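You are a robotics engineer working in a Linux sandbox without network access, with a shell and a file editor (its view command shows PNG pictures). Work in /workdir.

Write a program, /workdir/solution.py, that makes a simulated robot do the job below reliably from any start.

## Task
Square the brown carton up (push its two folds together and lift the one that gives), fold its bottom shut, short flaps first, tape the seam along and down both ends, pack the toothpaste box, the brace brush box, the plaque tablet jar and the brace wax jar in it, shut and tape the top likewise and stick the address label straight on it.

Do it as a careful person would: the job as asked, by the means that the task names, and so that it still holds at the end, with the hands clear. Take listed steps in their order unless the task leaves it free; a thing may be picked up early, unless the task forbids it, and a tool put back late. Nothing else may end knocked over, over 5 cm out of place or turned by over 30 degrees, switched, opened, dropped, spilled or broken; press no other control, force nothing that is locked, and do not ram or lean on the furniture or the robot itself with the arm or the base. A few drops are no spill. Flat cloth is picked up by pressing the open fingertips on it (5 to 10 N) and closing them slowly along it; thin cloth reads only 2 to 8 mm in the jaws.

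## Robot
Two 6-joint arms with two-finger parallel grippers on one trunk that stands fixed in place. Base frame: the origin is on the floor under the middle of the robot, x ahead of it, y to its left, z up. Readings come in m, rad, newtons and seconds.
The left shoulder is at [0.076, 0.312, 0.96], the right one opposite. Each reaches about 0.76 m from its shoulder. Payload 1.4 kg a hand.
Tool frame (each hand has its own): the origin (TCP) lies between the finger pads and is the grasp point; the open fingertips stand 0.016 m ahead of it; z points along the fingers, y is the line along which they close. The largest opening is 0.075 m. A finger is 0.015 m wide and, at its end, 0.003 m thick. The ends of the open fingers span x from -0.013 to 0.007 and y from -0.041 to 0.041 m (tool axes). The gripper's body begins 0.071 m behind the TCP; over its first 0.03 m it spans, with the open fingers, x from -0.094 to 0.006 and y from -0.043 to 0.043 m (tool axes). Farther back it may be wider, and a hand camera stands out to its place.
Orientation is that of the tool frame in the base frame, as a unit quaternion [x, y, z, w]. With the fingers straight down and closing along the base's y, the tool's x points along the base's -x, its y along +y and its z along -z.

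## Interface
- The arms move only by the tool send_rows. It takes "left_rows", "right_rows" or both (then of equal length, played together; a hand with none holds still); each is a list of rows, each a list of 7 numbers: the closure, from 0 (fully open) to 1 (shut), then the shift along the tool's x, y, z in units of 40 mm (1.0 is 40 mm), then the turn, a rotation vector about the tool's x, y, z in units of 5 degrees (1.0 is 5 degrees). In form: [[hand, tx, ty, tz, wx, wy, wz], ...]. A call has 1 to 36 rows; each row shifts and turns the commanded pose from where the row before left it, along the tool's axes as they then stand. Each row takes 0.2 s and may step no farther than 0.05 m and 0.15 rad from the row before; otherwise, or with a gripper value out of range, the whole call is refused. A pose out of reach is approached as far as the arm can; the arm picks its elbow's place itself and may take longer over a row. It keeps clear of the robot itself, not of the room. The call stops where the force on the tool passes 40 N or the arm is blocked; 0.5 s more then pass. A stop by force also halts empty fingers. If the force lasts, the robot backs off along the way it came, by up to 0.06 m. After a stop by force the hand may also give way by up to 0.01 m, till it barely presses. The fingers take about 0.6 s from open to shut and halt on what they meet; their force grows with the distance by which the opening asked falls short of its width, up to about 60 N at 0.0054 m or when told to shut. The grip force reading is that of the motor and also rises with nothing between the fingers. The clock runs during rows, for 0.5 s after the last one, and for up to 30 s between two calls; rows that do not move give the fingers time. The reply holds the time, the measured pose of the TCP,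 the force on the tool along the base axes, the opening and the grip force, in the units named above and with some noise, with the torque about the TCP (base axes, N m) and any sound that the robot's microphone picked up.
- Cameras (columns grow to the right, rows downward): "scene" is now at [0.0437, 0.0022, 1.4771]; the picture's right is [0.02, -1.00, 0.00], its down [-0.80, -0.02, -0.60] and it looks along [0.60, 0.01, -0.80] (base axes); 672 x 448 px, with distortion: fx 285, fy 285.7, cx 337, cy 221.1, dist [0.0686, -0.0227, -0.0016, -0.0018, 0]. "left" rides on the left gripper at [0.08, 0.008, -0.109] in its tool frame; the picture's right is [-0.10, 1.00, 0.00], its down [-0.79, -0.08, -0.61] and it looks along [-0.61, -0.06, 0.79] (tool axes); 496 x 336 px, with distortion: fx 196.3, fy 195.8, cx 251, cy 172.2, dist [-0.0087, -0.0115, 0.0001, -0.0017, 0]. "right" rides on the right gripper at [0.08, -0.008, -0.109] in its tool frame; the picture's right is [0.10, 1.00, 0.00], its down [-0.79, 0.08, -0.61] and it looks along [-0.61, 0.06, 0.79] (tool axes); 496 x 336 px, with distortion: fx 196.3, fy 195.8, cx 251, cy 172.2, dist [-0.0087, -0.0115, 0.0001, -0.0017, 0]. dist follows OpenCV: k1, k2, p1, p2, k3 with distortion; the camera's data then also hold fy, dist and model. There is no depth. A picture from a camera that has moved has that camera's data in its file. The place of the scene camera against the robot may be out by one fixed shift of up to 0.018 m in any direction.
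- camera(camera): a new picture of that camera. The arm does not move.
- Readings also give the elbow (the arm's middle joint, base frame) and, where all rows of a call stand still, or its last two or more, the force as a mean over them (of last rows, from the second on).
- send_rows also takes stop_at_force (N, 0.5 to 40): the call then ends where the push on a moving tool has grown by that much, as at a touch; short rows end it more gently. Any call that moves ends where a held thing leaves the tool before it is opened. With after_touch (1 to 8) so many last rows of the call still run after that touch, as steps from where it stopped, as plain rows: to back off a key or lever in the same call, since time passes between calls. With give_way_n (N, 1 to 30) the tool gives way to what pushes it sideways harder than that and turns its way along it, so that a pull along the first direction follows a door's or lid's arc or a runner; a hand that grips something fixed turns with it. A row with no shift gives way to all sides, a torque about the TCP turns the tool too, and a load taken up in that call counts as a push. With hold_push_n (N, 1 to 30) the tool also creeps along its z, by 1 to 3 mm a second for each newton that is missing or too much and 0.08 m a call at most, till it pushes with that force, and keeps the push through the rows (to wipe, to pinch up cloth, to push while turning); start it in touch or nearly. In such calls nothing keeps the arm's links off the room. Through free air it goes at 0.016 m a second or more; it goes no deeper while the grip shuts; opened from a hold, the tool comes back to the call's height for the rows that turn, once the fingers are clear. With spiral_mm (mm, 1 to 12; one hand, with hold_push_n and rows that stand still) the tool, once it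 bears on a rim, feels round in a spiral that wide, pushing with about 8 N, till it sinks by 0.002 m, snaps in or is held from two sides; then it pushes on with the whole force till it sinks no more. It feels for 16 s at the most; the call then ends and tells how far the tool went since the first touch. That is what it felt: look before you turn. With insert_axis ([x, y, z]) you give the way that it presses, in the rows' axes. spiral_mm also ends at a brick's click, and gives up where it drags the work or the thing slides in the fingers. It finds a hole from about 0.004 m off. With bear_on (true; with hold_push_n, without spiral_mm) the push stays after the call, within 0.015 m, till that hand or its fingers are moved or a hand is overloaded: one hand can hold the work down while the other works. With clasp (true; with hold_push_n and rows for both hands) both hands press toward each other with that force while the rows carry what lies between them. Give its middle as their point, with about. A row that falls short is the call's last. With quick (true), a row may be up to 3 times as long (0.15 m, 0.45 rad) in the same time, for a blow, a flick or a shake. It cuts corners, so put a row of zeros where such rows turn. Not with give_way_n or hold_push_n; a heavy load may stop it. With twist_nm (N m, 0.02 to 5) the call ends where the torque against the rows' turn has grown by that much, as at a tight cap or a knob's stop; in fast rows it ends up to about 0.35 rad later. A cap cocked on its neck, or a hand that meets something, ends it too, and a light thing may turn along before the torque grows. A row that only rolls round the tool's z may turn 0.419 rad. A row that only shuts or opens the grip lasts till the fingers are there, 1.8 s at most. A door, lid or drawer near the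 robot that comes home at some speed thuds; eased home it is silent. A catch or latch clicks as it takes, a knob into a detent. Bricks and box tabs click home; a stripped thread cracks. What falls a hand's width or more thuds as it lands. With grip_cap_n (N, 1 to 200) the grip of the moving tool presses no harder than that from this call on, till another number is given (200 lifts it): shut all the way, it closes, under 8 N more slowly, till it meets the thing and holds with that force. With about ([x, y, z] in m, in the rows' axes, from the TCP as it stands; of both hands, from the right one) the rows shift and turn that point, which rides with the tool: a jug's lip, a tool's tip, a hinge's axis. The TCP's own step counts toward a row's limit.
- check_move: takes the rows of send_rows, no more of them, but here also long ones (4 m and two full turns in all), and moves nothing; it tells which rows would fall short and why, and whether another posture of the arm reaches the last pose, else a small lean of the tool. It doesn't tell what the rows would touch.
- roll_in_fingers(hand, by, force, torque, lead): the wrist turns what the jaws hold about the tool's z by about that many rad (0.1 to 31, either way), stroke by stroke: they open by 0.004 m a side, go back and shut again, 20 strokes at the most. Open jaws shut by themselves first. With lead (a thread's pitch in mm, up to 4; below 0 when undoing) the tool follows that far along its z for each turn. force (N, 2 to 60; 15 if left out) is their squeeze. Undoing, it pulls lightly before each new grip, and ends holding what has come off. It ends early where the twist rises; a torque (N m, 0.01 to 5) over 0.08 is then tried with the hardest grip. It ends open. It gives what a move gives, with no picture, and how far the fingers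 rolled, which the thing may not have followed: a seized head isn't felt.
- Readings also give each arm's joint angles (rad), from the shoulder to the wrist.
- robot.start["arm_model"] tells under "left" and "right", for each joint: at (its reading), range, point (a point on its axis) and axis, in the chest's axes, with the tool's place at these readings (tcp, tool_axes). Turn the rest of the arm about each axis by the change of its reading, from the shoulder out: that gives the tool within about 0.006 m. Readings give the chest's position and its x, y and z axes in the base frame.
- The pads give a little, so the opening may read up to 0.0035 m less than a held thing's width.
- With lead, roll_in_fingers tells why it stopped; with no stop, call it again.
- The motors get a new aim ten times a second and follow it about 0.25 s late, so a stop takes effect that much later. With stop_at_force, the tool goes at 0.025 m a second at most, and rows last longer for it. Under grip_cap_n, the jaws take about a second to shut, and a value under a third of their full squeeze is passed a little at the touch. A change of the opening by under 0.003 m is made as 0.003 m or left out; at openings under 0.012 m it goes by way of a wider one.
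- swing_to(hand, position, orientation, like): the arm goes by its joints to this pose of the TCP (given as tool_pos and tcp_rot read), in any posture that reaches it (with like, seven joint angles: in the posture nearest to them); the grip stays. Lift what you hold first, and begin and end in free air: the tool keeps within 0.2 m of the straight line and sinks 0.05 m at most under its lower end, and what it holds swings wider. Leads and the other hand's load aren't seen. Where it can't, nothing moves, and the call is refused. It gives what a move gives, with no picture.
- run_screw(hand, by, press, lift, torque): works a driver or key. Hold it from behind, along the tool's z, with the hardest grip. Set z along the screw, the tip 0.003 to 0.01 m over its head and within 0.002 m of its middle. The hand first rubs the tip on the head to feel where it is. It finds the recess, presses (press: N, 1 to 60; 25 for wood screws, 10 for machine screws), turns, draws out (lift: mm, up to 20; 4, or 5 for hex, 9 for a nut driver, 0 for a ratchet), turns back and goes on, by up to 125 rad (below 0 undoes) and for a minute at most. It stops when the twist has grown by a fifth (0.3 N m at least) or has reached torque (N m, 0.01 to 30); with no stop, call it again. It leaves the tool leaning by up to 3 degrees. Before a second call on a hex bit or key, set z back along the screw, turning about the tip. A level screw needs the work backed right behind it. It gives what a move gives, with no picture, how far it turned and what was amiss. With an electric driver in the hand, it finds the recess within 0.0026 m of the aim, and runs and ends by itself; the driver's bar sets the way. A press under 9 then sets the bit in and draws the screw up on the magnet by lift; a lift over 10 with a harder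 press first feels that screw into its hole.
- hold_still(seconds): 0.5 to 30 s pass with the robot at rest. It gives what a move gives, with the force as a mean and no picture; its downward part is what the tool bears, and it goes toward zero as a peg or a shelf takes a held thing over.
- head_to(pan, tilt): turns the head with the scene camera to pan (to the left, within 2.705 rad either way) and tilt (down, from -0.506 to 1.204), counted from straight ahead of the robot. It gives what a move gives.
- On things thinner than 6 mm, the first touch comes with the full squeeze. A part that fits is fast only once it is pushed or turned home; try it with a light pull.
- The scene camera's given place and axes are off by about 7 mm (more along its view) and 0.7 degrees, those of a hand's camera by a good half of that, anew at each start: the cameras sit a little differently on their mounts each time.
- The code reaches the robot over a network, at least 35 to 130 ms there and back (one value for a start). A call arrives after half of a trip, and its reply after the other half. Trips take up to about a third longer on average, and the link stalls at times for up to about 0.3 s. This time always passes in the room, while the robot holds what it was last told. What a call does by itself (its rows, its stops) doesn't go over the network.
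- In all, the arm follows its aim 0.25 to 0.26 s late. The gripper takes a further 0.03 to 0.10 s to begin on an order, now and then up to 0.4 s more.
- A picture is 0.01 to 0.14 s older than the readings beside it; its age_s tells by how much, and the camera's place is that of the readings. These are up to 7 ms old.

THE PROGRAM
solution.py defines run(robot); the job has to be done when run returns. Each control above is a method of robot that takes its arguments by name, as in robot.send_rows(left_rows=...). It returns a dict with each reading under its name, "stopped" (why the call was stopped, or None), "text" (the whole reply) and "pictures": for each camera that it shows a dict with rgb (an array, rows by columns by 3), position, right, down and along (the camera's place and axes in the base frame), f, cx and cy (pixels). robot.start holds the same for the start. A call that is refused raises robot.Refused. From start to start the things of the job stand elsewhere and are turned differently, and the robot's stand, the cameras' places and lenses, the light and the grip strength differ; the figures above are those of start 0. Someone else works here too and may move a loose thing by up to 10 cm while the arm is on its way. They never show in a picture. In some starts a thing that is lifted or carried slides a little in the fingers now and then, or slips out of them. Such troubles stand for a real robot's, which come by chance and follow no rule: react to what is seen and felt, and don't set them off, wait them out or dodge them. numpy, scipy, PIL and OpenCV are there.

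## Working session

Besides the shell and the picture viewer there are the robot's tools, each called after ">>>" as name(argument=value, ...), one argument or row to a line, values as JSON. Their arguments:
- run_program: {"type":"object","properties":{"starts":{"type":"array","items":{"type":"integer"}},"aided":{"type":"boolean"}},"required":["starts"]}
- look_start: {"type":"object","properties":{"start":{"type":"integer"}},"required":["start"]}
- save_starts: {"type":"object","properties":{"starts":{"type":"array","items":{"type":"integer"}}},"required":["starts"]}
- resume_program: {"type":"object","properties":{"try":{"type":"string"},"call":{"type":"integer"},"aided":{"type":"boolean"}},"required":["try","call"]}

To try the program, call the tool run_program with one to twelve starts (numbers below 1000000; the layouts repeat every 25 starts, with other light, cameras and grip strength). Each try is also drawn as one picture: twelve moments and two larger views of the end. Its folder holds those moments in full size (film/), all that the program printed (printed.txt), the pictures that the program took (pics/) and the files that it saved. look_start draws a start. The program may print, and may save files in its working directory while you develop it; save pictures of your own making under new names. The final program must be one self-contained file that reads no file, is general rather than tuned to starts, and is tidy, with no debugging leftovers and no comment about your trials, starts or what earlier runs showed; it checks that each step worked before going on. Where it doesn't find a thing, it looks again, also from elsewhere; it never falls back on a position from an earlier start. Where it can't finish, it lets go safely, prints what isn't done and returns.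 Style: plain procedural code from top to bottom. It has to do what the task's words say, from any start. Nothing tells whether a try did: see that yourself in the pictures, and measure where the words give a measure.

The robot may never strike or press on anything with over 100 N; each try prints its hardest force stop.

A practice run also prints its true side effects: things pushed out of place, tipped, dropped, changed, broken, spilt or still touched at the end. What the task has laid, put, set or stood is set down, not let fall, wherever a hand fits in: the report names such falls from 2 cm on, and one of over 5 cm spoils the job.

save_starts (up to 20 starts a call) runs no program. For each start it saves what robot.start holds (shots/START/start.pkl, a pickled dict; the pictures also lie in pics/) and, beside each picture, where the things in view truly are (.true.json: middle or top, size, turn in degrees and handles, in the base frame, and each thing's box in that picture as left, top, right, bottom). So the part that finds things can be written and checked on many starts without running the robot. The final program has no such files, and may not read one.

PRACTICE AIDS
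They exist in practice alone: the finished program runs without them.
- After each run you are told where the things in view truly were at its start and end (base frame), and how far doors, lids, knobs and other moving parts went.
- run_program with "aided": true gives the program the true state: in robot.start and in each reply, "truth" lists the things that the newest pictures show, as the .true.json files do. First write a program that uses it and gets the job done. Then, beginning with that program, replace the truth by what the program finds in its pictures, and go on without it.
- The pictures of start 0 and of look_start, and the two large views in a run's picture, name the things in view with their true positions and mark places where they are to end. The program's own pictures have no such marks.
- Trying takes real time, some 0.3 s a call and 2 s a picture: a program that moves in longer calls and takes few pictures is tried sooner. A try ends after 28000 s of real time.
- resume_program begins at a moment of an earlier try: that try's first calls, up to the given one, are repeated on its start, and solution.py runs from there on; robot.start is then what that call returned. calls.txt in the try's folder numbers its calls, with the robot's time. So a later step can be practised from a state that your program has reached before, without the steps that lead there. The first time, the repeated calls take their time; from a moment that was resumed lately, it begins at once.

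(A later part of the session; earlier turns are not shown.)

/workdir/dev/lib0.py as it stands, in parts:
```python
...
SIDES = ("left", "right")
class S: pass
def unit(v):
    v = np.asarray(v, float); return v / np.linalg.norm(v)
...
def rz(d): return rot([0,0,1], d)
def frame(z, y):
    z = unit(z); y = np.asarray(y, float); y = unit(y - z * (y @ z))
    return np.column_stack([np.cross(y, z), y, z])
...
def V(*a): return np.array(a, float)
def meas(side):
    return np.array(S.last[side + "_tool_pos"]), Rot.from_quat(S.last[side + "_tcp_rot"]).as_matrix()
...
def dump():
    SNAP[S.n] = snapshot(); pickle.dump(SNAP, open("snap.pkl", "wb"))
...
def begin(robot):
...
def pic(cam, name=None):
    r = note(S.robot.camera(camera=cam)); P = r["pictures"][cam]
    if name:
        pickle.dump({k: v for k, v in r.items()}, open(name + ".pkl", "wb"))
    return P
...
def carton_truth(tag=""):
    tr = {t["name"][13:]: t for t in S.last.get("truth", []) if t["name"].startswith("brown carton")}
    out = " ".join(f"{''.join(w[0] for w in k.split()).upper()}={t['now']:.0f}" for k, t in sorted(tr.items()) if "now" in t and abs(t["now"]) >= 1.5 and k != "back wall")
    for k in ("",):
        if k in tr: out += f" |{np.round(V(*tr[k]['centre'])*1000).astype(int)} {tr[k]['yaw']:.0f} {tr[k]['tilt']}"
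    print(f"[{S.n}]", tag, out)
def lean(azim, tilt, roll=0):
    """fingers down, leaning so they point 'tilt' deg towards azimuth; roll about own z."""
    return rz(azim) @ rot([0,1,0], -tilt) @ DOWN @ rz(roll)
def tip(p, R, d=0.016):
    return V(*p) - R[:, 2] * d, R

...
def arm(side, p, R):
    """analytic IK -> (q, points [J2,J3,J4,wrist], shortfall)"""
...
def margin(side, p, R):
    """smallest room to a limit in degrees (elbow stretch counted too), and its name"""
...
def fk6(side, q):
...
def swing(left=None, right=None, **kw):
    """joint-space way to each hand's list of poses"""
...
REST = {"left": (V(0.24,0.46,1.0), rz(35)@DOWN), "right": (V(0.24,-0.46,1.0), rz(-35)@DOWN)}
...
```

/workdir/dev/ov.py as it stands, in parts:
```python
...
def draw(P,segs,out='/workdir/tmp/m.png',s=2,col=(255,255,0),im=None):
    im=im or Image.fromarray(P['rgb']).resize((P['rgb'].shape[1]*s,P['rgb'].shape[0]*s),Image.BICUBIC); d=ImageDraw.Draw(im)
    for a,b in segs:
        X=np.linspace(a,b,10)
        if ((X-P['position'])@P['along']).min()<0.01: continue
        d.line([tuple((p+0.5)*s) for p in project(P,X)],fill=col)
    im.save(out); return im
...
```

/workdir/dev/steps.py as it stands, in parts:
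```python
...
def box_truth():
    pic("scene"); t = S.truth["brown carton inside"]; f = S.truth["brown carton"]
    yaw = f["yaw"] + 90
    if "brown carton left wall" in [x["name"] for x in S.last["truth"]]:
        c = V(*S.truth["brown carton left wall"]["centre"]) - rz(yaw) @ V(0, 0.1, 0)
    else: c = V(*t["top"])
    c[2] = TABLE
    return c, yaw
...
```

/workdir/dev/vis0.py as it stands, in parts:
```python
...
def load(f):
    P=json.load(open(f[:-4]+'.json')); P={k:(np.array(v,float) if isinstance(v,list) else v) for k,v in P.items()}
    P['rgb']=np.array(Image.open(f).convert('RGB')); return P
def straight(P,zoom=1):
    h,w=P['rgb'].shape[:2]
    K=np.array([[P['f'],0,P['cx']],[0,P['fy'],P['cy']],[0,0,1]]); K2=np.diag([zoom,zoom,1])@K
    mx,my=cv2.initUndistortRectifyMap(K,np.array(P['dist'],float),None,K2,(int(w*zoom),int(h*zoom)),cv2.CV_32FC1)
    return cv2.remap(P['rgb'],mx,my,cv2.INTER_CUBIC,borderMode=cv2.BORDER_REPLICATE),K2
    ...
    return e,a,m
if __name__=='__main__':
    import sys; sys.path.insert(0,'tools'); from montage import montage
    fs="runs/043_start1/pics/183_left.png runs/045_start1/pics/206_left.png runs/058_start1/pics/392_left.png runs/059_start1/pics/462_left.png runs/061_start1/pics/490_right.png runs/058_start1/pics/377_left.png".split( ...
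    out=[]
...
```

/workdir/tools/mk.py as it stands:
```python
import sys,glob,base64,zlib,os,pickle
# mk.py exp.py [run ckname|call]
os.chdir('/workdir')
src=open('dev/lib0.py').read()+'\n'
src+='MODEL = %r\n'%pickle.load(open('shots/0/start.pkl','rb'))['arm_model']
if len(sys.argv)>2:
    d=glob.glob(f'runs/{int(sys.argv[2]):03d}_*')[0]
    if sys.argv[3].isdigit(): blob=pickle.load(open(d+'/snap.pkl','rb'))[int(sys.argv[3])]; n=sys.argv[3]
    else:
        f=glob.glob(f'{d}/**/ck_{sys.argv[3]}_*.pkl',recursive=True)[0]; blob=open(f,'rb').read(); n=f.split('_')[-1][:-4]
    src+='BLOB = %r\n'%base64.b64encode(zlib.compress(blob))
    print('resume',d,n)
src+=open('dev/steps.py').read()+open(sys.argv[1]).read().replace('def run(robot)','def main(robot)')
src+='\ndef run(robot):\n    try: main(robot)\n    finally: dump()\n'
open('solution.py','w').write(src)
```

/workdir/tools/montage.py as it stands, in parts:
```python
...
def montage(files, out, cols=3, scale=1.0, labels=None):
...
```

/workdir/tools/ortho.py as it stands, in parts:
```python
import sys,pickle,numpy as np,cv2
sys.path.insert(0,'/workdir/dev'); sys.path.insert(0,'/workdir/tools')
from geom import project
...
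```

View /workdir/tmp/m.png

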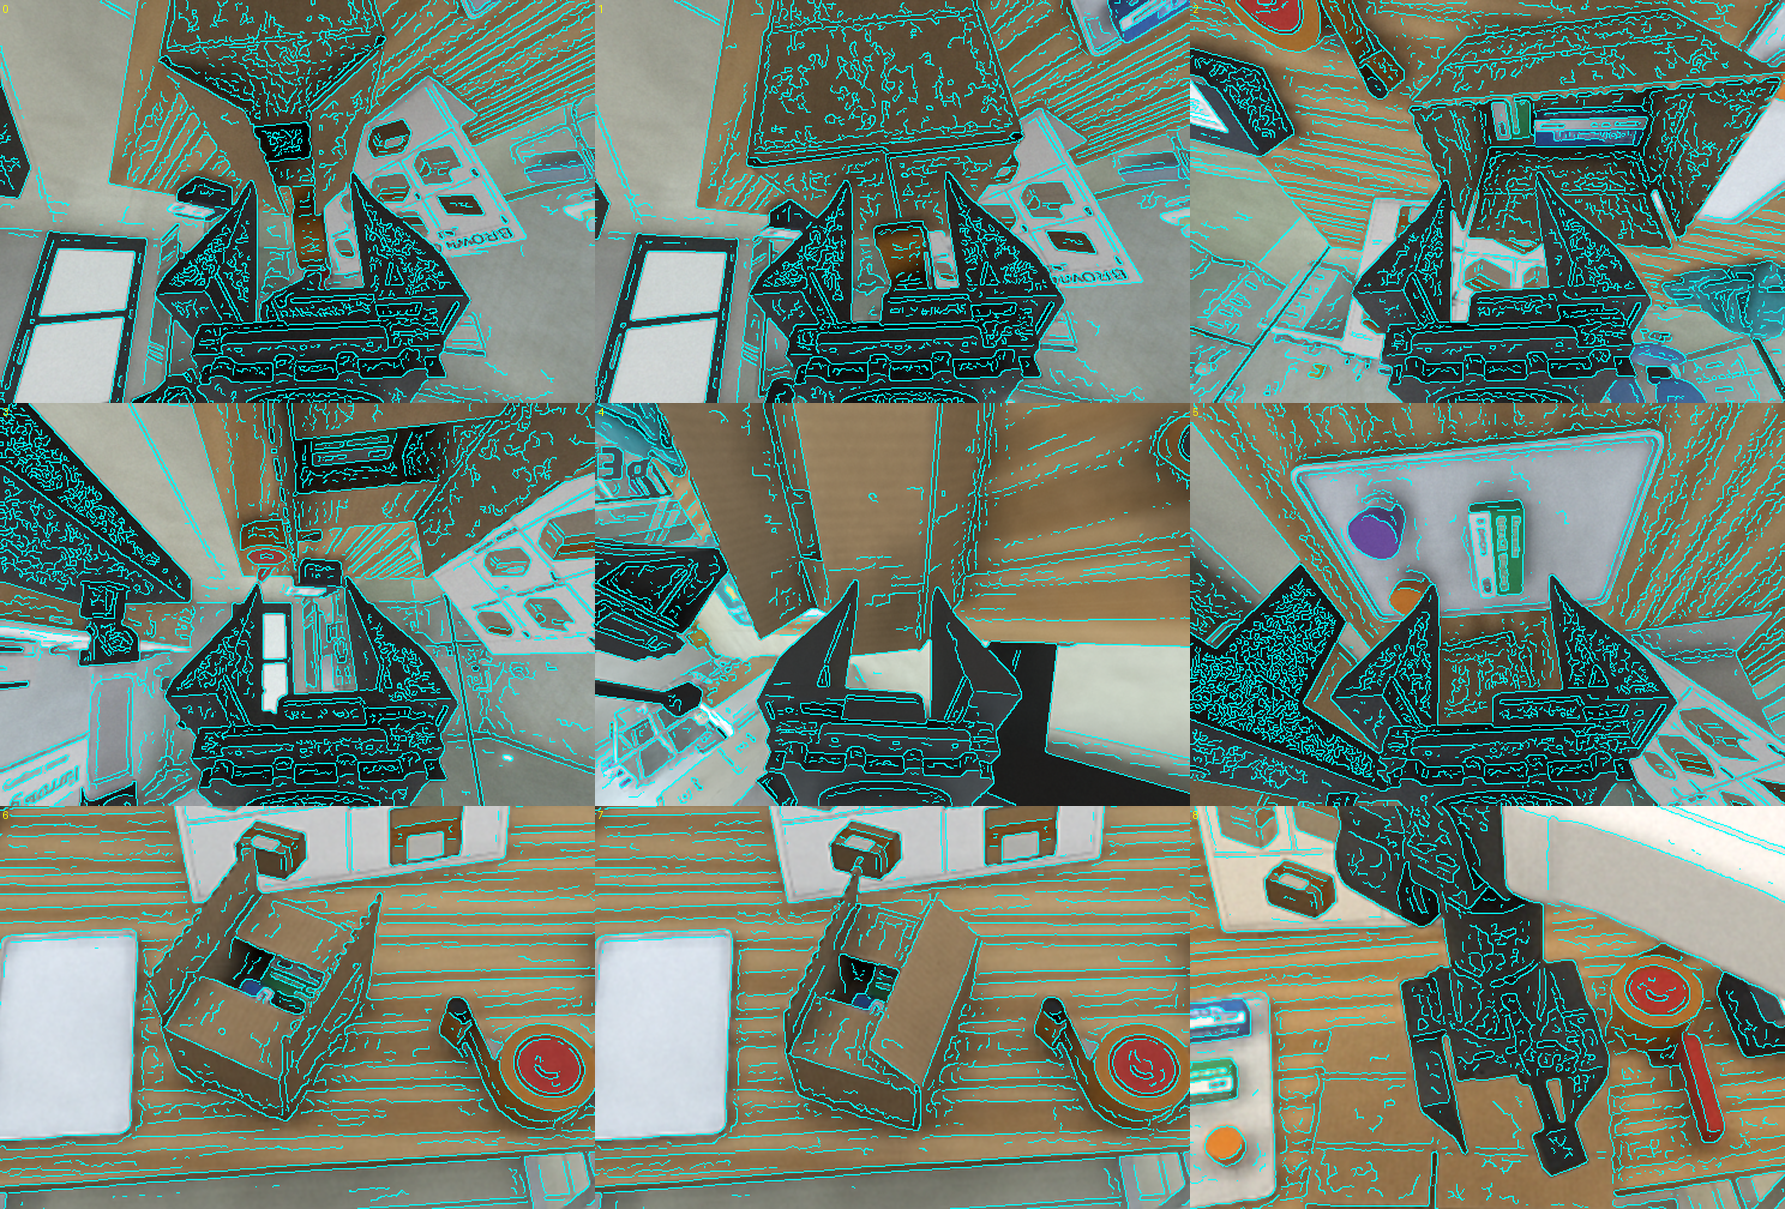

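```bash
cd /workdir && cat > tmp/v1.py <<'E'
import sys; sys.path[:0]=['dev','tools']
from vis0 import *; from montage import montage
out=[]
fs=[("runs/043_start1/pics/183_left.png",1),("runs/061_start1/pics/490_right.png",1),('runs/060_start1/pics/496_scene.png',2),('shots/3/pics/000_scene.png',2),('shots/7/pics/000_scene.png',2),('shots/12/pics/000_scene.png',2)]
for f,z in fs:
    im,K=straight(load(f),z)
    if z==2: im=im[200:536,380:876]
    L=np.log(cv2.GaussianBlur(im.astype(np.float32),(0,0),1.0*z)+2)
    rb=L[...,0]-L[...,2]; g=L[...,1]-(L[...,0]*0.6+L[...,2]*0.4)
    cm=lambda x,a,b: cv2.applyColorMap(np.clip((x-a)/(b-a)*255,0,255).astype(np.uint8),cv2.COLORMAP_TURBO)[...,::-1]
    out+= [im,cm(rb,0.4,1.1),cm(g,-0.06,0.08)]
montage([np.ascontiguousarray(o) for o in out],'tmp/m.png',6,0.66)
E
python3 tmp/v1.py
```

```text
(no output)
```

View /workdir/tmp/m.png

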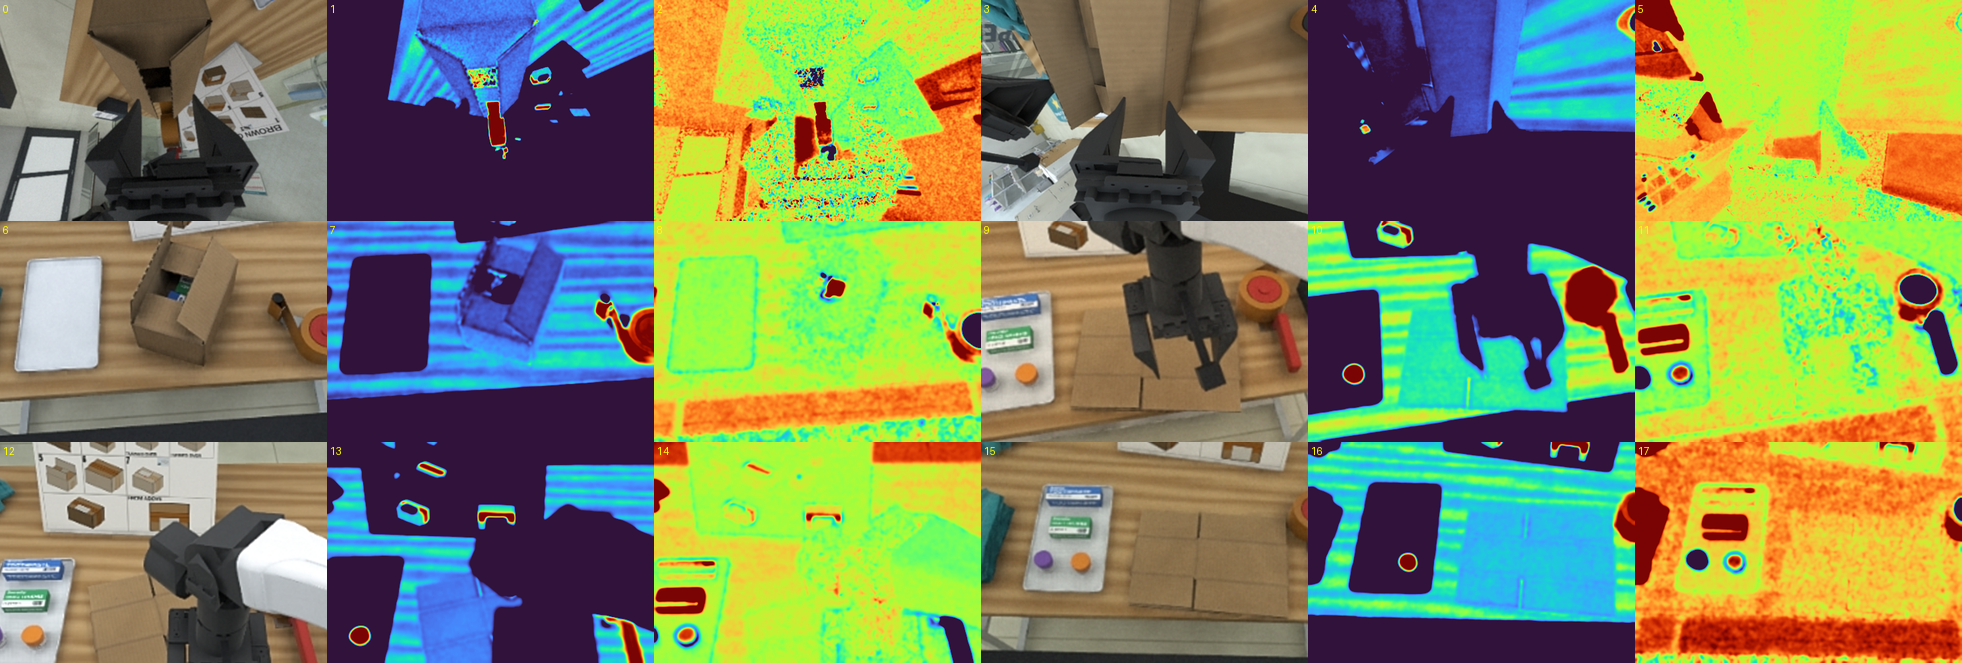

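```bash
cd /workdir && python3 - <<'E'
import pickle,json
r=pickle.load(open('/workdir/runs/060_start1/gunpic.pkl','rb'))
for t in r['truth']:
    if 'carton' in t['name']: print(t)
print()
for t in json.load(open('shots/1/pics/000_scene.true.json'))['things']:
    if 'carton' in t['name'] or 'tray' in t['name'] or 'label' in t['name']: print(t)
E
grep -h -A6 "hang" runs/056_start1/printed.txt runs/033_start1/printed.txt | cut -c1-150; sed -n 1,40p dev/coll.py
```

```text
{'name': 'brown carton', 'centre': [0.457, 0.043, 0.792], 'size': [0.2, 0.101, 0.004], 'yaw': -24.0, 'tilt': 90, 'foot_top_z': [0.742, 0.843]}
{'name': 'brown carton back wall', 'centre': [0.402, -0.09, 0.792], 'moves': 'turns', 'axis': [0.0, 0.0, -1.0], 'pivot': [0.494, -0.129, 0.792], 'now': 91.7, 'shut_open': [90.0, 0.0]}
{'name': 'brown carton back top flap', 'centre': [0.413, -0.065, 0.866], 'handles': [[0.421, -0.046, 0.883]], 'moves': 'turns', 'axis': [-0.91, 0.41, 0.0], 'pivot': [0.402, -0.09, 0.843], 'now': 50.5, 'shut_open': [90.0, 0.0]}
{'name': 'brown carton left top flap', 'centre': [0.369, 0.004, 0.842], 'handles': [[0.394, -0.006, 0.844]], 'moves': 'turns', 'axis': [0.38, 0.92, 0.0], 'pivot': [0.336, 0.018, 0.839], 'now': 85.4, 'shut_open': [90.0, 0.0]}
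{'name': 'brown carton right top flap', 'centre': [0.489, -0.051, 0.84], 'handles': [[0.464, -0.041, 0.841]], 'moves': 'turns', 'axis': [-0.38, -0.92, 0.0], 'pivot': [0.522, -0.065, 0.839], 'now': 88.1, 'shut_open': [90.0, 0.0]}
{'name': 'brown carton left wall', 'centre': [0.336, 0.018, 0.792], 'moves': 'turns', 'axis': [0.0, 0.0, -1.0], 'pivot': [0.311, -0.047, 0.792], 'now': 88.3, 'shut_open': [90.0, 0.0]}
{'name': 'brown carton right wall', 'centre': [0.522, -0.065, 0.792], 'moves': 'turns', 'axis': [0.0, 0.0, -1.0], 'pivot': [0.547, 0.0, 0.792], 'now': 88.3, 'shut_open': [90.0, 0.0]}
{'name': 'brown carton right bottom flap', 'centre': [0.489, -0.051, 0.745], 'handles': [[0.472, -0.02, 0.745]], 'moves': 'turns', 'axis': [0.38, 0.92, 0.0], 'pivot': [0.522, -0.065, 0.746], 'now': 89.7, 'shut_open': [90.0, 0.0]}
{'name': 'brown carton front top flap', 'centre': [0.454, 0.038, 0.878], 'handles': [[0.453, 0.034, 0.905]], 'moves': 'turns', 'axis': [0.91, -0.41, 0.0], 'pivot': [0.457, 0.043, 0.843], 'now': 8.6, 'shut_open': [90.0, 0.0]}
{'name': 'brown carton front bottom flap', 'centre': [0.442, 0.01, 0.742], 'handles': [[0.401, -0.001, 0.742]], 'moves': 'turns', 'axis': [-0.91, 0.41, 0.0], 'pivot': [0.457, 0.043, 0.742], 'now': 90.0, 'shut_open': [90.0, 0.0]}

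{'name': 'brown carton', 'centre': [0.454, 0.01, 0.742], 'size': [0.2, 0.101, 0.004], 'yaw': -90.0, 'tilt': 0, 'foot_top_z': [0.74, 0.743]}
{'name': 'brown carton inside', 'top': [0.409, 0.01, 0.813], 'size': [0.188, 0.128], 'yaw': -90.0}
{'name': 'address label', 'centre': [0.452, -0.475, 0.815], 'size': [0.066, 0.102, 0.0], 'yaw': -99.0, 'tilt': 0, 'foot_top_z': [0.814, 0.816], 'box': [485, 122, 517, 156]}
{'name': 'label feeder', 'centre': [0.483, -0.479, 0.777], 'size': [0.12, 0.118, 0.075], 'yaw': -99.0, 'tilt': 0, 'foot_top_z': [0.74, 0.815], 'box': [463, 110, 526, 162]}
{'name': 'brown carton back bottom flap', 'centre': [0.368, -0.13, 0.751], 'handles': [[0.34, -0.162, 0.751]], 'moves': 'turns', 'axis': [0.0, -1.0, 0.0], 'pivot': [0.403, -0.13, 0.751], 'now': 0.0, 'shut_open': [90.0, 0.0], 'box': [336, 174, 409, 202]}
{'name': 'white goods tray', 'centre': [0.461, 0.251, 0.745], 'size': [0.17, 0.28, 0.011], 'yaw': -91.0, 'tilt': 0, 'foot_top_z': [0.74, 0.751], 'box': [198, 125, 268, 215]}
{'name': 'brown carton back wall', 'centre': [0.454, -0.13, 0.751], 'moves': 'turns', 'axis': [-1.0, 0.0, 0.0], 'pivot': [0.454, -0.23, 0.749], 'now': 178.0, 'shut_open': [90.0, 0.0], 'box': [332, 143, 407, 180]}
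[279] hang [-4  1 -2][0 0 0] BBF=90 FTF=-2 LBF=90 LW=87 RBF=90 RW=87 |[490  12 866] -77 83
   left wall [0.399, 0.092, 0.877] 87.4 None None
   back wall [0.353, -0.026, 0.884] 92.6 None None
   right wall [0.444, -0.106, 0.872] 87.4 None None
[282] down [ 2 -1 -1][0 0 0] BBF=90 FBF=90 FTF=-2 LBF=90 LW=87 RW=87 |[502  18 838] -77 89
[285] free [-3  0 -1][0 0 0] FBF=90 LBF=90 LW=87 RW=87 |[504  17 792] -79 90
   left wall [0.414, 0.099, 0.792] 87.3 None None
--
[49] hang [0 1 0][1 0 0] BBF=-2 LW=77 RW=77 |  [0.359, -0.039, 0.881] yaw -50.0 tilt 95
   back wall [0.486, 0.028, 0.87] 103.3 None None
   left wall [0.357, 0.072, 0.874] 76.7 None None
   right wall [0.488, -0.083, 0.877] 76.7 None None
[52] 8 s [0 1 0][1 0 0] BBF=-2 LW=77 RW=77 |  [0.36, -0.038, 0.881] yaw -49.0 tilt 94
   back wall [0.487, 0.028, 0.87] 103.3 None None
   left wall [0.357, 0.072, 0.874] 76.7 None None
import sys; sys.path.insert(0,'/workdir/dev')
from off import *
from geom import hand_parts, edges
import functools
@functools.lru_cache(None)
def cloud(w,side):
    E=edges(hand_parts(w,side)); P=[]
    for a,b in E:
        n=int(np.linalg.norm(b-a)/0.006)+1; P+= [a+(b-a)*k/n for k in range(n+1)]
    return np.unique(np.round(P,4),axis=0)
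def panels(c,yaw,zc,ang):
    """ang: fold angles dict L,R,N,F ; panel=(origin,e1,e2,half1,len2)"""
    out={}
    for k,az,half,w in (("L",90,0.1,0.067),("R",270,0.1,0.067),("N",180,0.07,0.098),("F",0,0.07,0.098)):
        o=rz(yaw+az)@V(1,0,0); t=rz(90)@o; h=V(c[0],c[1],zc)+o*half; a=np.radians(ang.get(k,0))
        out[k]=(h,t,-o*np.sin(a)+V(0,0,np.cos(a)),w,0.07); out["w"+k]=(h,t,V(0,0,-1),w+0.003,zc-0.74)
    return out
def dist(P,pan):
    h,t,e,w,l=pan; d=P-h; a=np.clip(d@t,-w,w); b=np.clip(d@e,0,l)
    return np.linalg.norm(d-np.outer(a,t)-np.outer(b,e),axis=1)
def world(side,pt,R,w=0.0):
    C=cloud(w,side); p,_=tip(pt,R); return p+C@R.T, C
def clearance(side,pt,R,pans,active=(),w=0.0,near=0.03):
    P,C=world(side,pt,R,w); best=(1,"")
    for k,pan in pans.items():
        Q=P[C[:,2]<0.016-near] if k in active else P
        best=min(best,(dist(Q,pan).min(),k))
    return best
from scipy.spatial import cKDTree
def hh(A,B): return cKDTree(A[::2]).query(B[::2])[0].min()
def stroke_R(yaw, az, ln, sd, roll): return rz(yaw + az + 180) @ rot([1,0,0], sd) @ rot([0,1,0], -ln) @ DOWN @ rz(roll)
def flap_pt(c, yaw, az, half, zc, a, side=0, r=0.05, off=0.005):
    a = np.radians(a); out = rz(yaw + az) @ V(1,0,0); n = out*np.cos(a) + V(0,0,np.sin(a)); e = -out*np.sin(a) + V(0,0,np.cos(a))
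    return V(c[0], c[1], zc) + out*half + rz(yaw + az) @ V(0, side, 0) + e*r + n*off
```

```bash
cd /workdir && cat > dev/vis1.py <<'E'
import sys; sys.path[:0]=['/workdir/dev','/workdir/tools']
from lib0 import *
from vis0 import load
from scipy.ndimage import gaussian_filter1d, uniform_filter1d, maximum_filter1d
def view(P):
    """undistorted picture in log colours"""
    h, w = P["rgb"].shape[:2]
    K = np.array([[P["f"], 0, P["cx"]], [0, P["fy"], P["cy"]], [0, 0, 1]])
    rgb = cv2.undistort(np.ascontiguousarray(P["rgb"]), K, np.array(P["dist"], float))
    L = np.log(rgb.astype(np.float32) + 8)
    return dict(rgb=rgb, L=L, K=K, R=np.array([P["right"], P["down"], P["along"]], float), p=np.array(P["position"], float))
def pixels(W, X):
    q = (X - W["p"]) @ W["R"].T @ W["K"].T
    return q[..., :2] / np.maximum(q[..., 2:], 1e-3)
def panels(skew, upper, lower):
    """quads in the carton's own axes (v across, u along, w up); upper: far, left, near, right"""
    s, c = np.sin(np.radians(skew)), np.cos(np.radians(skew))
    a, b = 0.0718 * V(s, c, 0), V(0, 0.1018, 0); up = V(0, 0, 1)
    corners = [a - b, a + b, b - a, -a - b]; quads = []
    for i in range(4):
        p, q = corners[i], corners[(i + 1) % 4]; h = up * (0.0467 if i % 2 else 0.0505)
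        e = unit(q - p); inward = np.cross(up, e); p, q = p + e * 0.001, q - e * 0.001
        quads.append([p - h, q - h, q + h, p + h])
        for sign, angle in ((1, upper[i]), (-1, lower)):
            t = np.radians(angle); f = (0.0738 if i % 2 else 0.07) * (sign * up * np.cos(t) + inward * np.sin(t))
            quads.append([p + sign * h + e * 0.003, q + sign * h - e * 0.003, q + sign * h + f - e * 0.003, p + sign * h + f + e * 0.003])
    return np.array(quads)
def hidden(eye, X, quads):
    o, a, b = quads[:, 0], quads[:, 1] - quads[:, 0], quads[:, 3] - quads[:, 0]
    n = np.cross(a, b); d = X - eye
    t = ((o - eye) * n).sum(1) / (d @ n.T + 1e-12)
    h = eye + t[..., None] * d[:, None] - o
    s, r = (h * a).sum(2) / (a * a).sum(1), (h * b).sum(2) / (b * b).sum(1)
    return ((t > 0) & ((1 - t) * np.linalg.norm(d, axis=1)[:, None] > 0.004) & (abs(s - 0.5) < 0.5) & (abs(r - 0.5) < 0.5)).any(1)
def profiles(W, uv, normal, reach):
    """strength of an edge at each step along the normal of each sample, and where it can't be told"""
    d = np.arange(-reach - 6, reach + 6.1, 0.5); t = np.arange(-4, 4.1, 1)
    along = normal[:, ::-1] * [1, -1]
    g = (uv[:, None, None] + d[None, :, None, None] * normal[:, None, None] + t[None, None, :, None] * along[:, None, None]).astype(np.float32)
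    C = cv2.remap(W["L"], g[..., 0].reshape(len(uv), -1), g[..., 1].reshape(len(uv), -1), cv2.INTER_LINEAR, borderValue=(2, 2, 2)).reshape(len(uv), len(d), len(t), 3).mean(2)
    warm = C[..., 0] - C[..., 2]; light = C.mean(2)
    F = np.stack([light, 2 * warm], 2)
    odd = gaussian_filter1d(F, 2, 1, order=1) * 2 - gaussian_filter1d(F, 5, 1, order=1) * 2
    even = gaussian_filter1d(F, 2.2, 1, order=2) * 3.5
    e = np.sqrt((odd ** 2 + even ** 2).sum(2))
    e = e / (e + 1.5 * uniform_filter1d(np.minimum(e, 0.03), 41, 1) + 0.004)
    e = e ** 3 * (e >= maximum_filter1d(e, 7, 1))
    brown = maximum_filter1d((warm > 0.25) & (warm < 1.0), 15, 1)
    dark = maximum_filter1d((warm < 0.2) & (light < 4.4), 11, 1)
    return np.where(dark, 0.012, e * brown)[:, 12:-12], dark[:, 12:-12]
def outline(W, shape, x, step):
    quads = shape(x); a = quads.reshape(-1, 3); b = np.roll(quads, -1, 1).reshape(-1, 3)
    n = np.clip(np.linalg.norm(a - b, axis=1) * W["K"][0, 0] / np.linalg.norm((a + b) / 2 - W["p"], axis=1) / step, 2, 40).astype(int)
    i = np.repeat(np.arange(len(a)), n); f = np.concatenate([(np.arange(k) + 0.5) / k for k in n])[:, None]
    X = a[i] + f * (b - a)[i]; uv = pixels(W, X); h, w = W["L"].shape[:2]
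    keep = ~hidden(W["p"], X, quads) & (uv > 2).all(1) & (uv < [w - 3, h - 3]).all(1) & ((X - W["p"]) @ W["R"][2] > 0.03)
    keep &= ~(np.triu(np.linalg.norm(uv[:, None] - uv, axis=2) < step * 0.6, 1) & keep[:, None]).any(0)
    i, f, X, uv = i[keep], f[keep], X[keep], uv[keep]
    def place(x):
        q = shape(x); return pixels(W, q.reshape(-1, 3)[i] * (1 - f) + np.roll(q, -1, 1).reshape(-1, 3)[i] * f)
    t = pixels(W, X + (b - a)[i] * 0.01) - uv
    return place, uv, t[:, ::-1] * [1, -1] / np.linalg.norm(t, axis=1)[:, None]
def fit(W, shape, sigma, x=None, step=6, tries=300):
    """shape(x) -> quads; x is near 0 with these sigmas"""
    sigma = np.asarray(sigma, float); n = len(sigma); x = np.zeros(n) if x is None else x / sigma; rng = np.random.default_rng(0)
    for spread, blurs in ((1, (10, 7, 5, 3.5, 2.5, 2, 2)), (0.25, (5, 3.5, 2.5, 2, 1.5, 1.5)), (0.05, (2, 1.5, 1.5))):
        place, uv, normal = outline(W, lambda y: shape(y * sigma), x, step)
        if len(uv) < 12: return x * sigma, 0, 0
        J = np.stack([((place(x + 0.05 * k) - uv) * normal).sum(1) / 0.05 for k in np.eye(n)], 1)
        reach = int(np.clip(2.5 * spread * np.median(np.linalg.norm(J, axis=1)) + 6, 6, 60))
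        T, dark = profiles(W, uv, normal, reach); d = np.arange(T.shape[1]) / 2 - reach; rows = np.arange(len(uv))
        Y = spread * rng.normal(size=(int(tries * spread) + 1, n)) * rng.uniform(0.2, 1.2, (int(tries * spread) + 1, 1))
        JJ = (J[:, :, None] * J[:, None]).reshape(len(J), -1)
        for blur in blurs:
            A, B = (gaussian_filter1d(v, blur, 1, mode="constant") * blur * 2.5 for v in (T, T * d))
            for _ in range(3):
                k = np.clip(np.rint((Y @ J.T + reach) * 2).astype(int), 0, len(d) - 1)
                a = A[rows, k]; w = a / (a + 0.1) / (blur / 2) ** 2 * 0.3
                Y = np.linalg.solve((w @ JJ).reshape(-1, n, n) + np.eye(n), ((w * B[rows, k] / (a + 1e-9)) @ J - x)[..., None])[..., 0]
        score = 0.3 * np.log(1 + a / 0.1).sum(1) - ((Y + x) ** 2).sum(1) / 2; best = np.argmax(score); x = x + Y[best]
    seen = ~dark[rows, k[best]]
    return x * sigma, score[best], (a[best] > 0.12)[seen].mean() if seen.any() else 0
def draw(W, shape, x, im=None, col=(0,255,255), z=2):
    im = cv2.resize(W["rgb"], None, fx=z, fy=z, interpolation=cv2.INTER_CUBIC) if im is None else im
    _, uv, _ = outline(W, shape, x, 4)
    for u in uv: cv2.circle(im, tuple(np.rint(((u + 0.5) * z - 0.5) * 16).astype(int)), 14, col, -1, cv2.LINE_AA, 4)
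    return im
def boxshape(c, R, skew, upper, lower, pivot):
    def shape(x):
        q = panels(skew + x[6], np.array(upper) + x[7:11], lower) @ R.T + c
        return (q - pivot) @ Rot.from_rotvec(x[3:6], degrees=True).as_matrix().T + pivot + x[:3]
    return shape
def tip_of(W, side):
    s = 1 if side == "left" else -1; Ct = frame([-0.61, -0.06 * s, 0.79], [-0.10 * s, 1, 0]); R = W["R"].T @ Ct.T
    return W["p"] - R @ V(0.08, 0.008 * s, -0.125)
if __name__ == "__main__":
    from montage import montage
    np.set_printoptions(precision=1, suppress=True, linewidth=200)
    D = [("043_start1/pics/183_left", (0.409,-0.005,0.8605), 45, [49,88,49,88], 0), ("045_start1/pics/206_left", (0.413,0.003,0.8605), 44, [90]*4, 0),
         ("058_start1/pics/392_left", (0.434,-0.001,0.792), 11, [0]*4, 90), ("059_start1/pics/462_left", (0.432,0.004,0.792), 11, [0,84,0,87], 90),
         ("059_start1/pics/468_left", (0.443,-0.001,0.792), 57, [0,84,0,87], 90), ("061_start1/pics/490_right", (0.445,-0.008,0.792), 66, [2,85,49,88], 90)]
    out = []
    for f, c, yaw, up, lo in D:
        W = view(load("runs/" + f + ".png")); sh = boxshape(V(*c), rz(yaw), 87, up, lo, tip_of(W, f.split("_")[-1]))
        t = time.time(); x, sc, q = fit(W, sh, [0.01, 0.01, 0.006, 3, 3, 3, 1.5, 3, 3, 3, 3])
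        print(f, x[:3] * 1000, x[3:], round(sc, 1), round(q, 2), round(time.time() - t, 2))
        out.append(draw(W, sh, x, draw(W, sh, x * 0, col=(255, 0, 0))))
    montage(out, "tmp/m.png", 3, 0.66)
E
python3 dev/vis1.py
```

```text
043_start1/pics/183_left [ 1.7 -1.5 13.6] [-3.3 -1.8 -1.1  2.3 -1.1  1.   2.6 -0.2] 38.0 0.51 0.15
045_start1/pics/206_left [ -7.4 -12.8   6.8] [-4.  -0.6 -2.8  3.2 -2.2  0.1  1.9 -0. ] 39.3 0.47 0.14
058_start1/pics/392_left [-5.6 -8.8  7.4] [-5.2 -1.3  0.6  0.5 -3.6  2.2  2.4  0.7] 69.7 0.51 0.17
059_start1/pics/462_left [ 1.6 -8.9  9.9] [-5.5 -1.1 -2.8 -1.2 -2.8  2.4  0.4 -1.1] 43.3 0.62 0.11
059_start1/pics/468_left [ -1.8 -12.2  12. ] [-4.6 -0.5 -0.2  0.4  2.2  0.9  1.4 -0.4] 60.4 0.67 0.15
061_start1/pics/490_right [1.2 6.  5.9] [ 1.5 -1.2 -2.3  0.5  0.5 -4.3 -2.1 -0.4] 57.2 0.66 0.14
```

View /workdir/tmp/m.png

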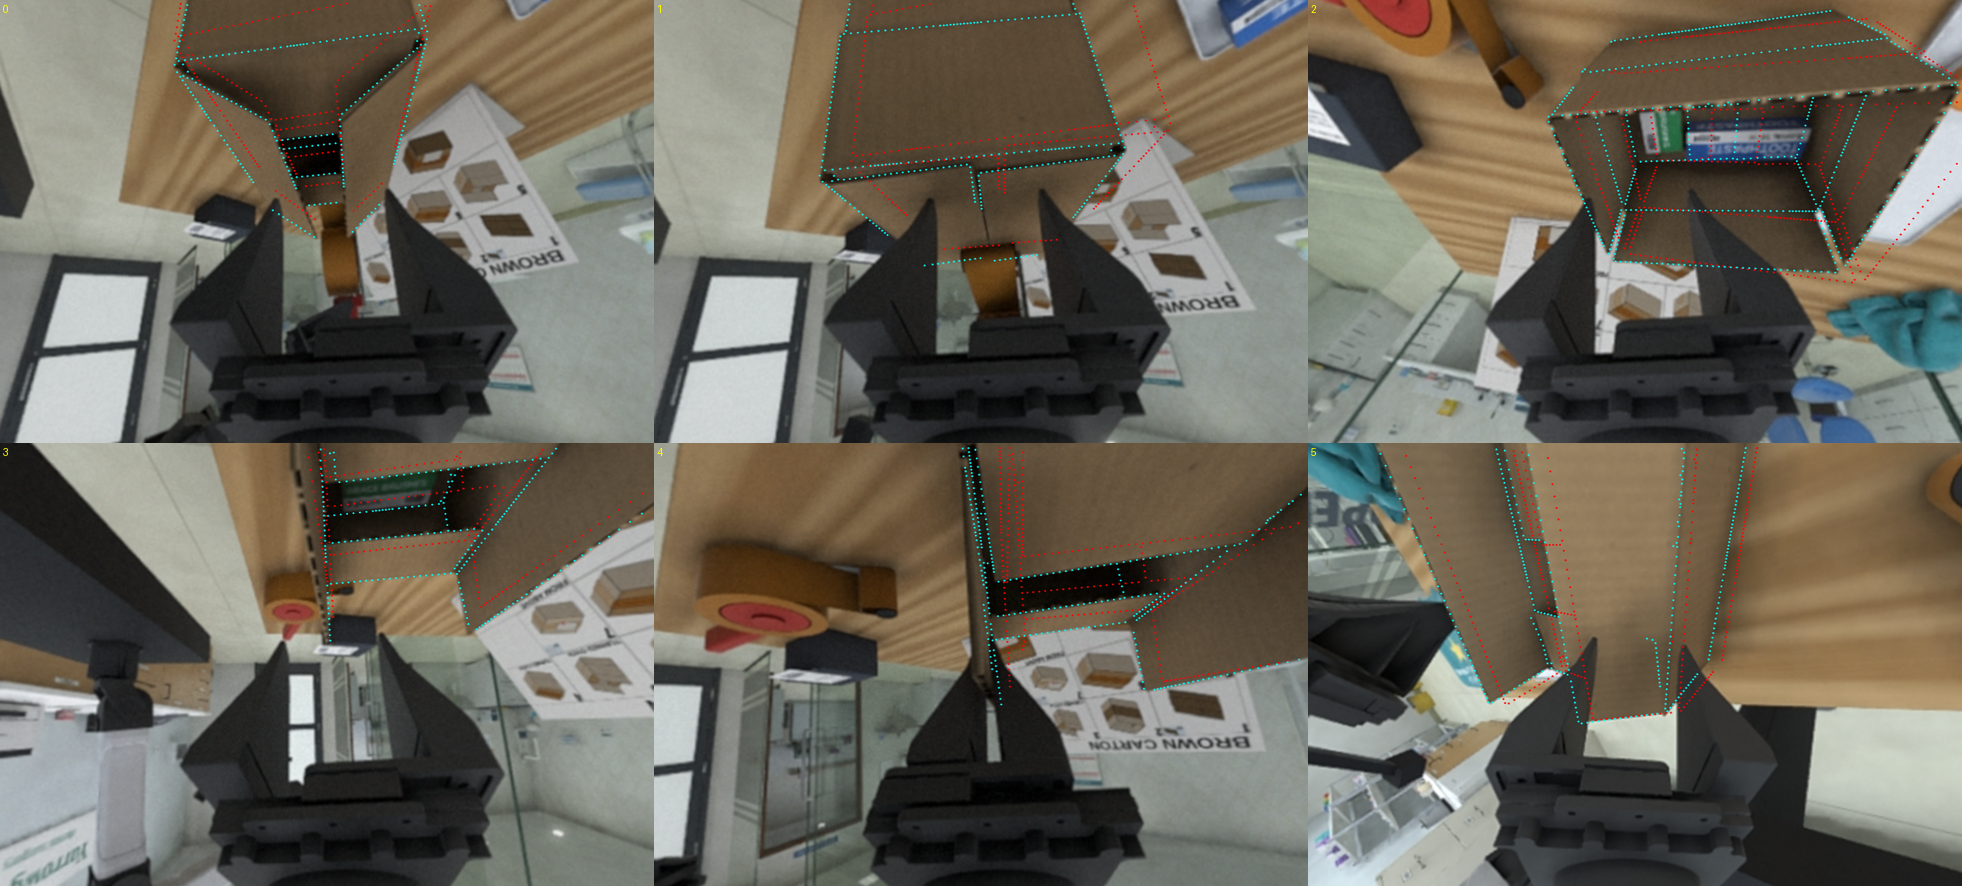

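```bash
cd /workdir
cat > dev/e1.py <<'E'
def run(robot):
    begin(robot); S.log=[]; S.misses=0
    rng=np.random.default_rng(1); c=V(0.443,-0.001,0.83); out=[]
    pic("scene","scene")
    for side in SIDES:
        n=0
        while n<11:
            R=lean(rng.uniform(-180,180),rng.uniform(10,70),rng.uniform(-180,180)); p=V(c[0]+rng.uniform(-0.1,0.08),rng.uniform(-0.12,0.12),rng.uniform(0.97,1.0))
            p,_=tip(p,R); cam=p+R@V(0.08,0,-0.109); d=R.T@unit(c-cam)
            if margin(side,p,R)[0]<12 or d[2]<0.85 or d[0]<-0.5 or d[0]>-0.1 or min((p+R@V(x,0,z))[2] for x,z in((0.1,-0.11),(-0.09,-0.06)))<0.97: continue
            n+=1; q=arm(side,p,R)[0]; sg=rng.choice([-1,1],6)
            for k in (1,-1):
                swing(**{side:[(*fk6(side,q+k*sg*np.radians([3,2,2,5,5,6]))[:2],0),(p,R)]},wait=1)
                P=pic(side); out.append(dict(side=side,P=P,dirn=-k*sg,q=S.last[side+"_joint angles"],pose=meas(side),cmd=(p,R)))
        swing(**REST)
    pickle.dump(out,open("cal.pkl","wb")); print(box_truth()); carton_truth()
E
python3 tools/mk.py dev/e1.py 59 400
```

```text
resume runs/059_start1 400
```

>>> resume_program(
  try="runs/059_start1",
  call=400,
  aided=true,
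)

```text
start 1: the program ran to its end; ended at 731 s after 92 calls; force stops 0; side effects: none; picture: runs/062_start1/film.png
truly, at the start (base frame, m): brown carton middle [0.454, 0.01, 0.742], turned -90.0 degrees; toothpaste box middle [0.559, 0.249, 0.759], turned -91.0 degrees; brown carton inside top [0.409, 0.01, 0.813], turned -90.0 degrees; brace brush box middle [0.476, 0.251, 0.755], turned -91.0 degrees; plaque tablet jar middle [0.382, 0.292, 0.764], turned -91.0 degrees; brace wax jar middle [0.381, 0.214, 0.76], turned -91.0 degrees; address label middle [0.452, -0.475, 0.815], turned -99.0 degrees; folded teal t-shirt middle [0.444, 0.482, 0.792], turned -90.0 degrees; folded teal t-shirt middle [0.445, 0.483, 0.771], turned -89.0 degrees; label feeder middle [0.483, -0.479, 0.777], turned -99.0 degrees; folded teal t-shirt middle [0.449, 0.476, 0.75], turned -91.0 degrees; red tape gun middle [0.463, -0.299, 0.769], turned 2.0 degrees; brown carton back bottom flap middle [0.368, -0.13, 0.751], turned to 0.0 degrees (shut 90.0, open 0.0); white goods tray middle [0.461, 0.251, 0.745], turned -91.0 degrees; brown carton back wall middle [0.454, -0.13, 0.751], turned to 178.0 degrees (shut 90.0, open 0.0)
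truly, at the end (base frame, m): brown carton middle [0.482, 0.059, 0.792], turned -33.0 degrees; toothpaste box middle [0.435, 0.045, 0.762], turned -35.0 degrees; brace brush box middle [0.491, -0.037, 0.758], turned 59.0 degrees; address label middle [0.452, -0.475, 0.815], turned -99.0 degrees; red tape gun middle [0.347, -0.337, 0.769], turned 77.0 degrees; folded teal t-shirt middle [0.445, 0.488, 0.792], turned -90.0 degrees; folded teal t-shirt middle [0.445, 0.487, 0.771], turned -89.0 degrees; folded teal t-shirt middle [0.449, 0.479, 0.75], turned -92.0 degrees; label feeder middle [0.483, -0.479, 0.777], turned -99.0 degrees; white goods tray middle [0.461, 0.251, 0.745], turned -91.0 degrees; brown carton back top flap middle [0.408, -0.065, 0.879], turned to -1.3 degrees (shut 90.0, open 0.0)
truly, parts that move: brown carton back bottom flap turns from 90 (shut) to 0 (open) degrees: 0 at the start, 0 to 90.1 on the way, 90.1 at the end; brown carton back wall turns from 90 (shut) to 0 (open) degrees: 178 at the start, 92.7 to 178 on the way, 92.7 at the end; brown carton back top flap turns from 90 (shut) to 0 (open) degrees: -1.3 at the start, -1.3 to -1.3 on the way, -1.3 at the end; brown carton front top flap turns from 90 (shut) to 0 (open) degrees: -1 at the start, -1 to -1 on the way, -1 at the end; brown carton left top flap turns from 90 (shut) to 0 (open) degrees: 83.9 at the start, 83.9 to 83.9 on the way, 83.9 at the end; brown carton left wall turns from 90 (shut) to 0 (open) degrees: 87.3 at the start, 87.3 to 87.3 on the way, 87.3 at the end; brown carton right top flap turns from 90 (shut) to 0 (open) degrees: 86.7 at the start, 86.7 to 86.7 on the way, 86.7 at the end; brown carton front bottom flap turns from 90 (shut) to 0 (open) degrees: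 90.1 at the start, 90.1 to 90.1 on the way, 90.1 at the end
(array([ 0.443, -0.001,  0.74 ]), 57.0)
[492]   |[482  59 792] -33 90
```

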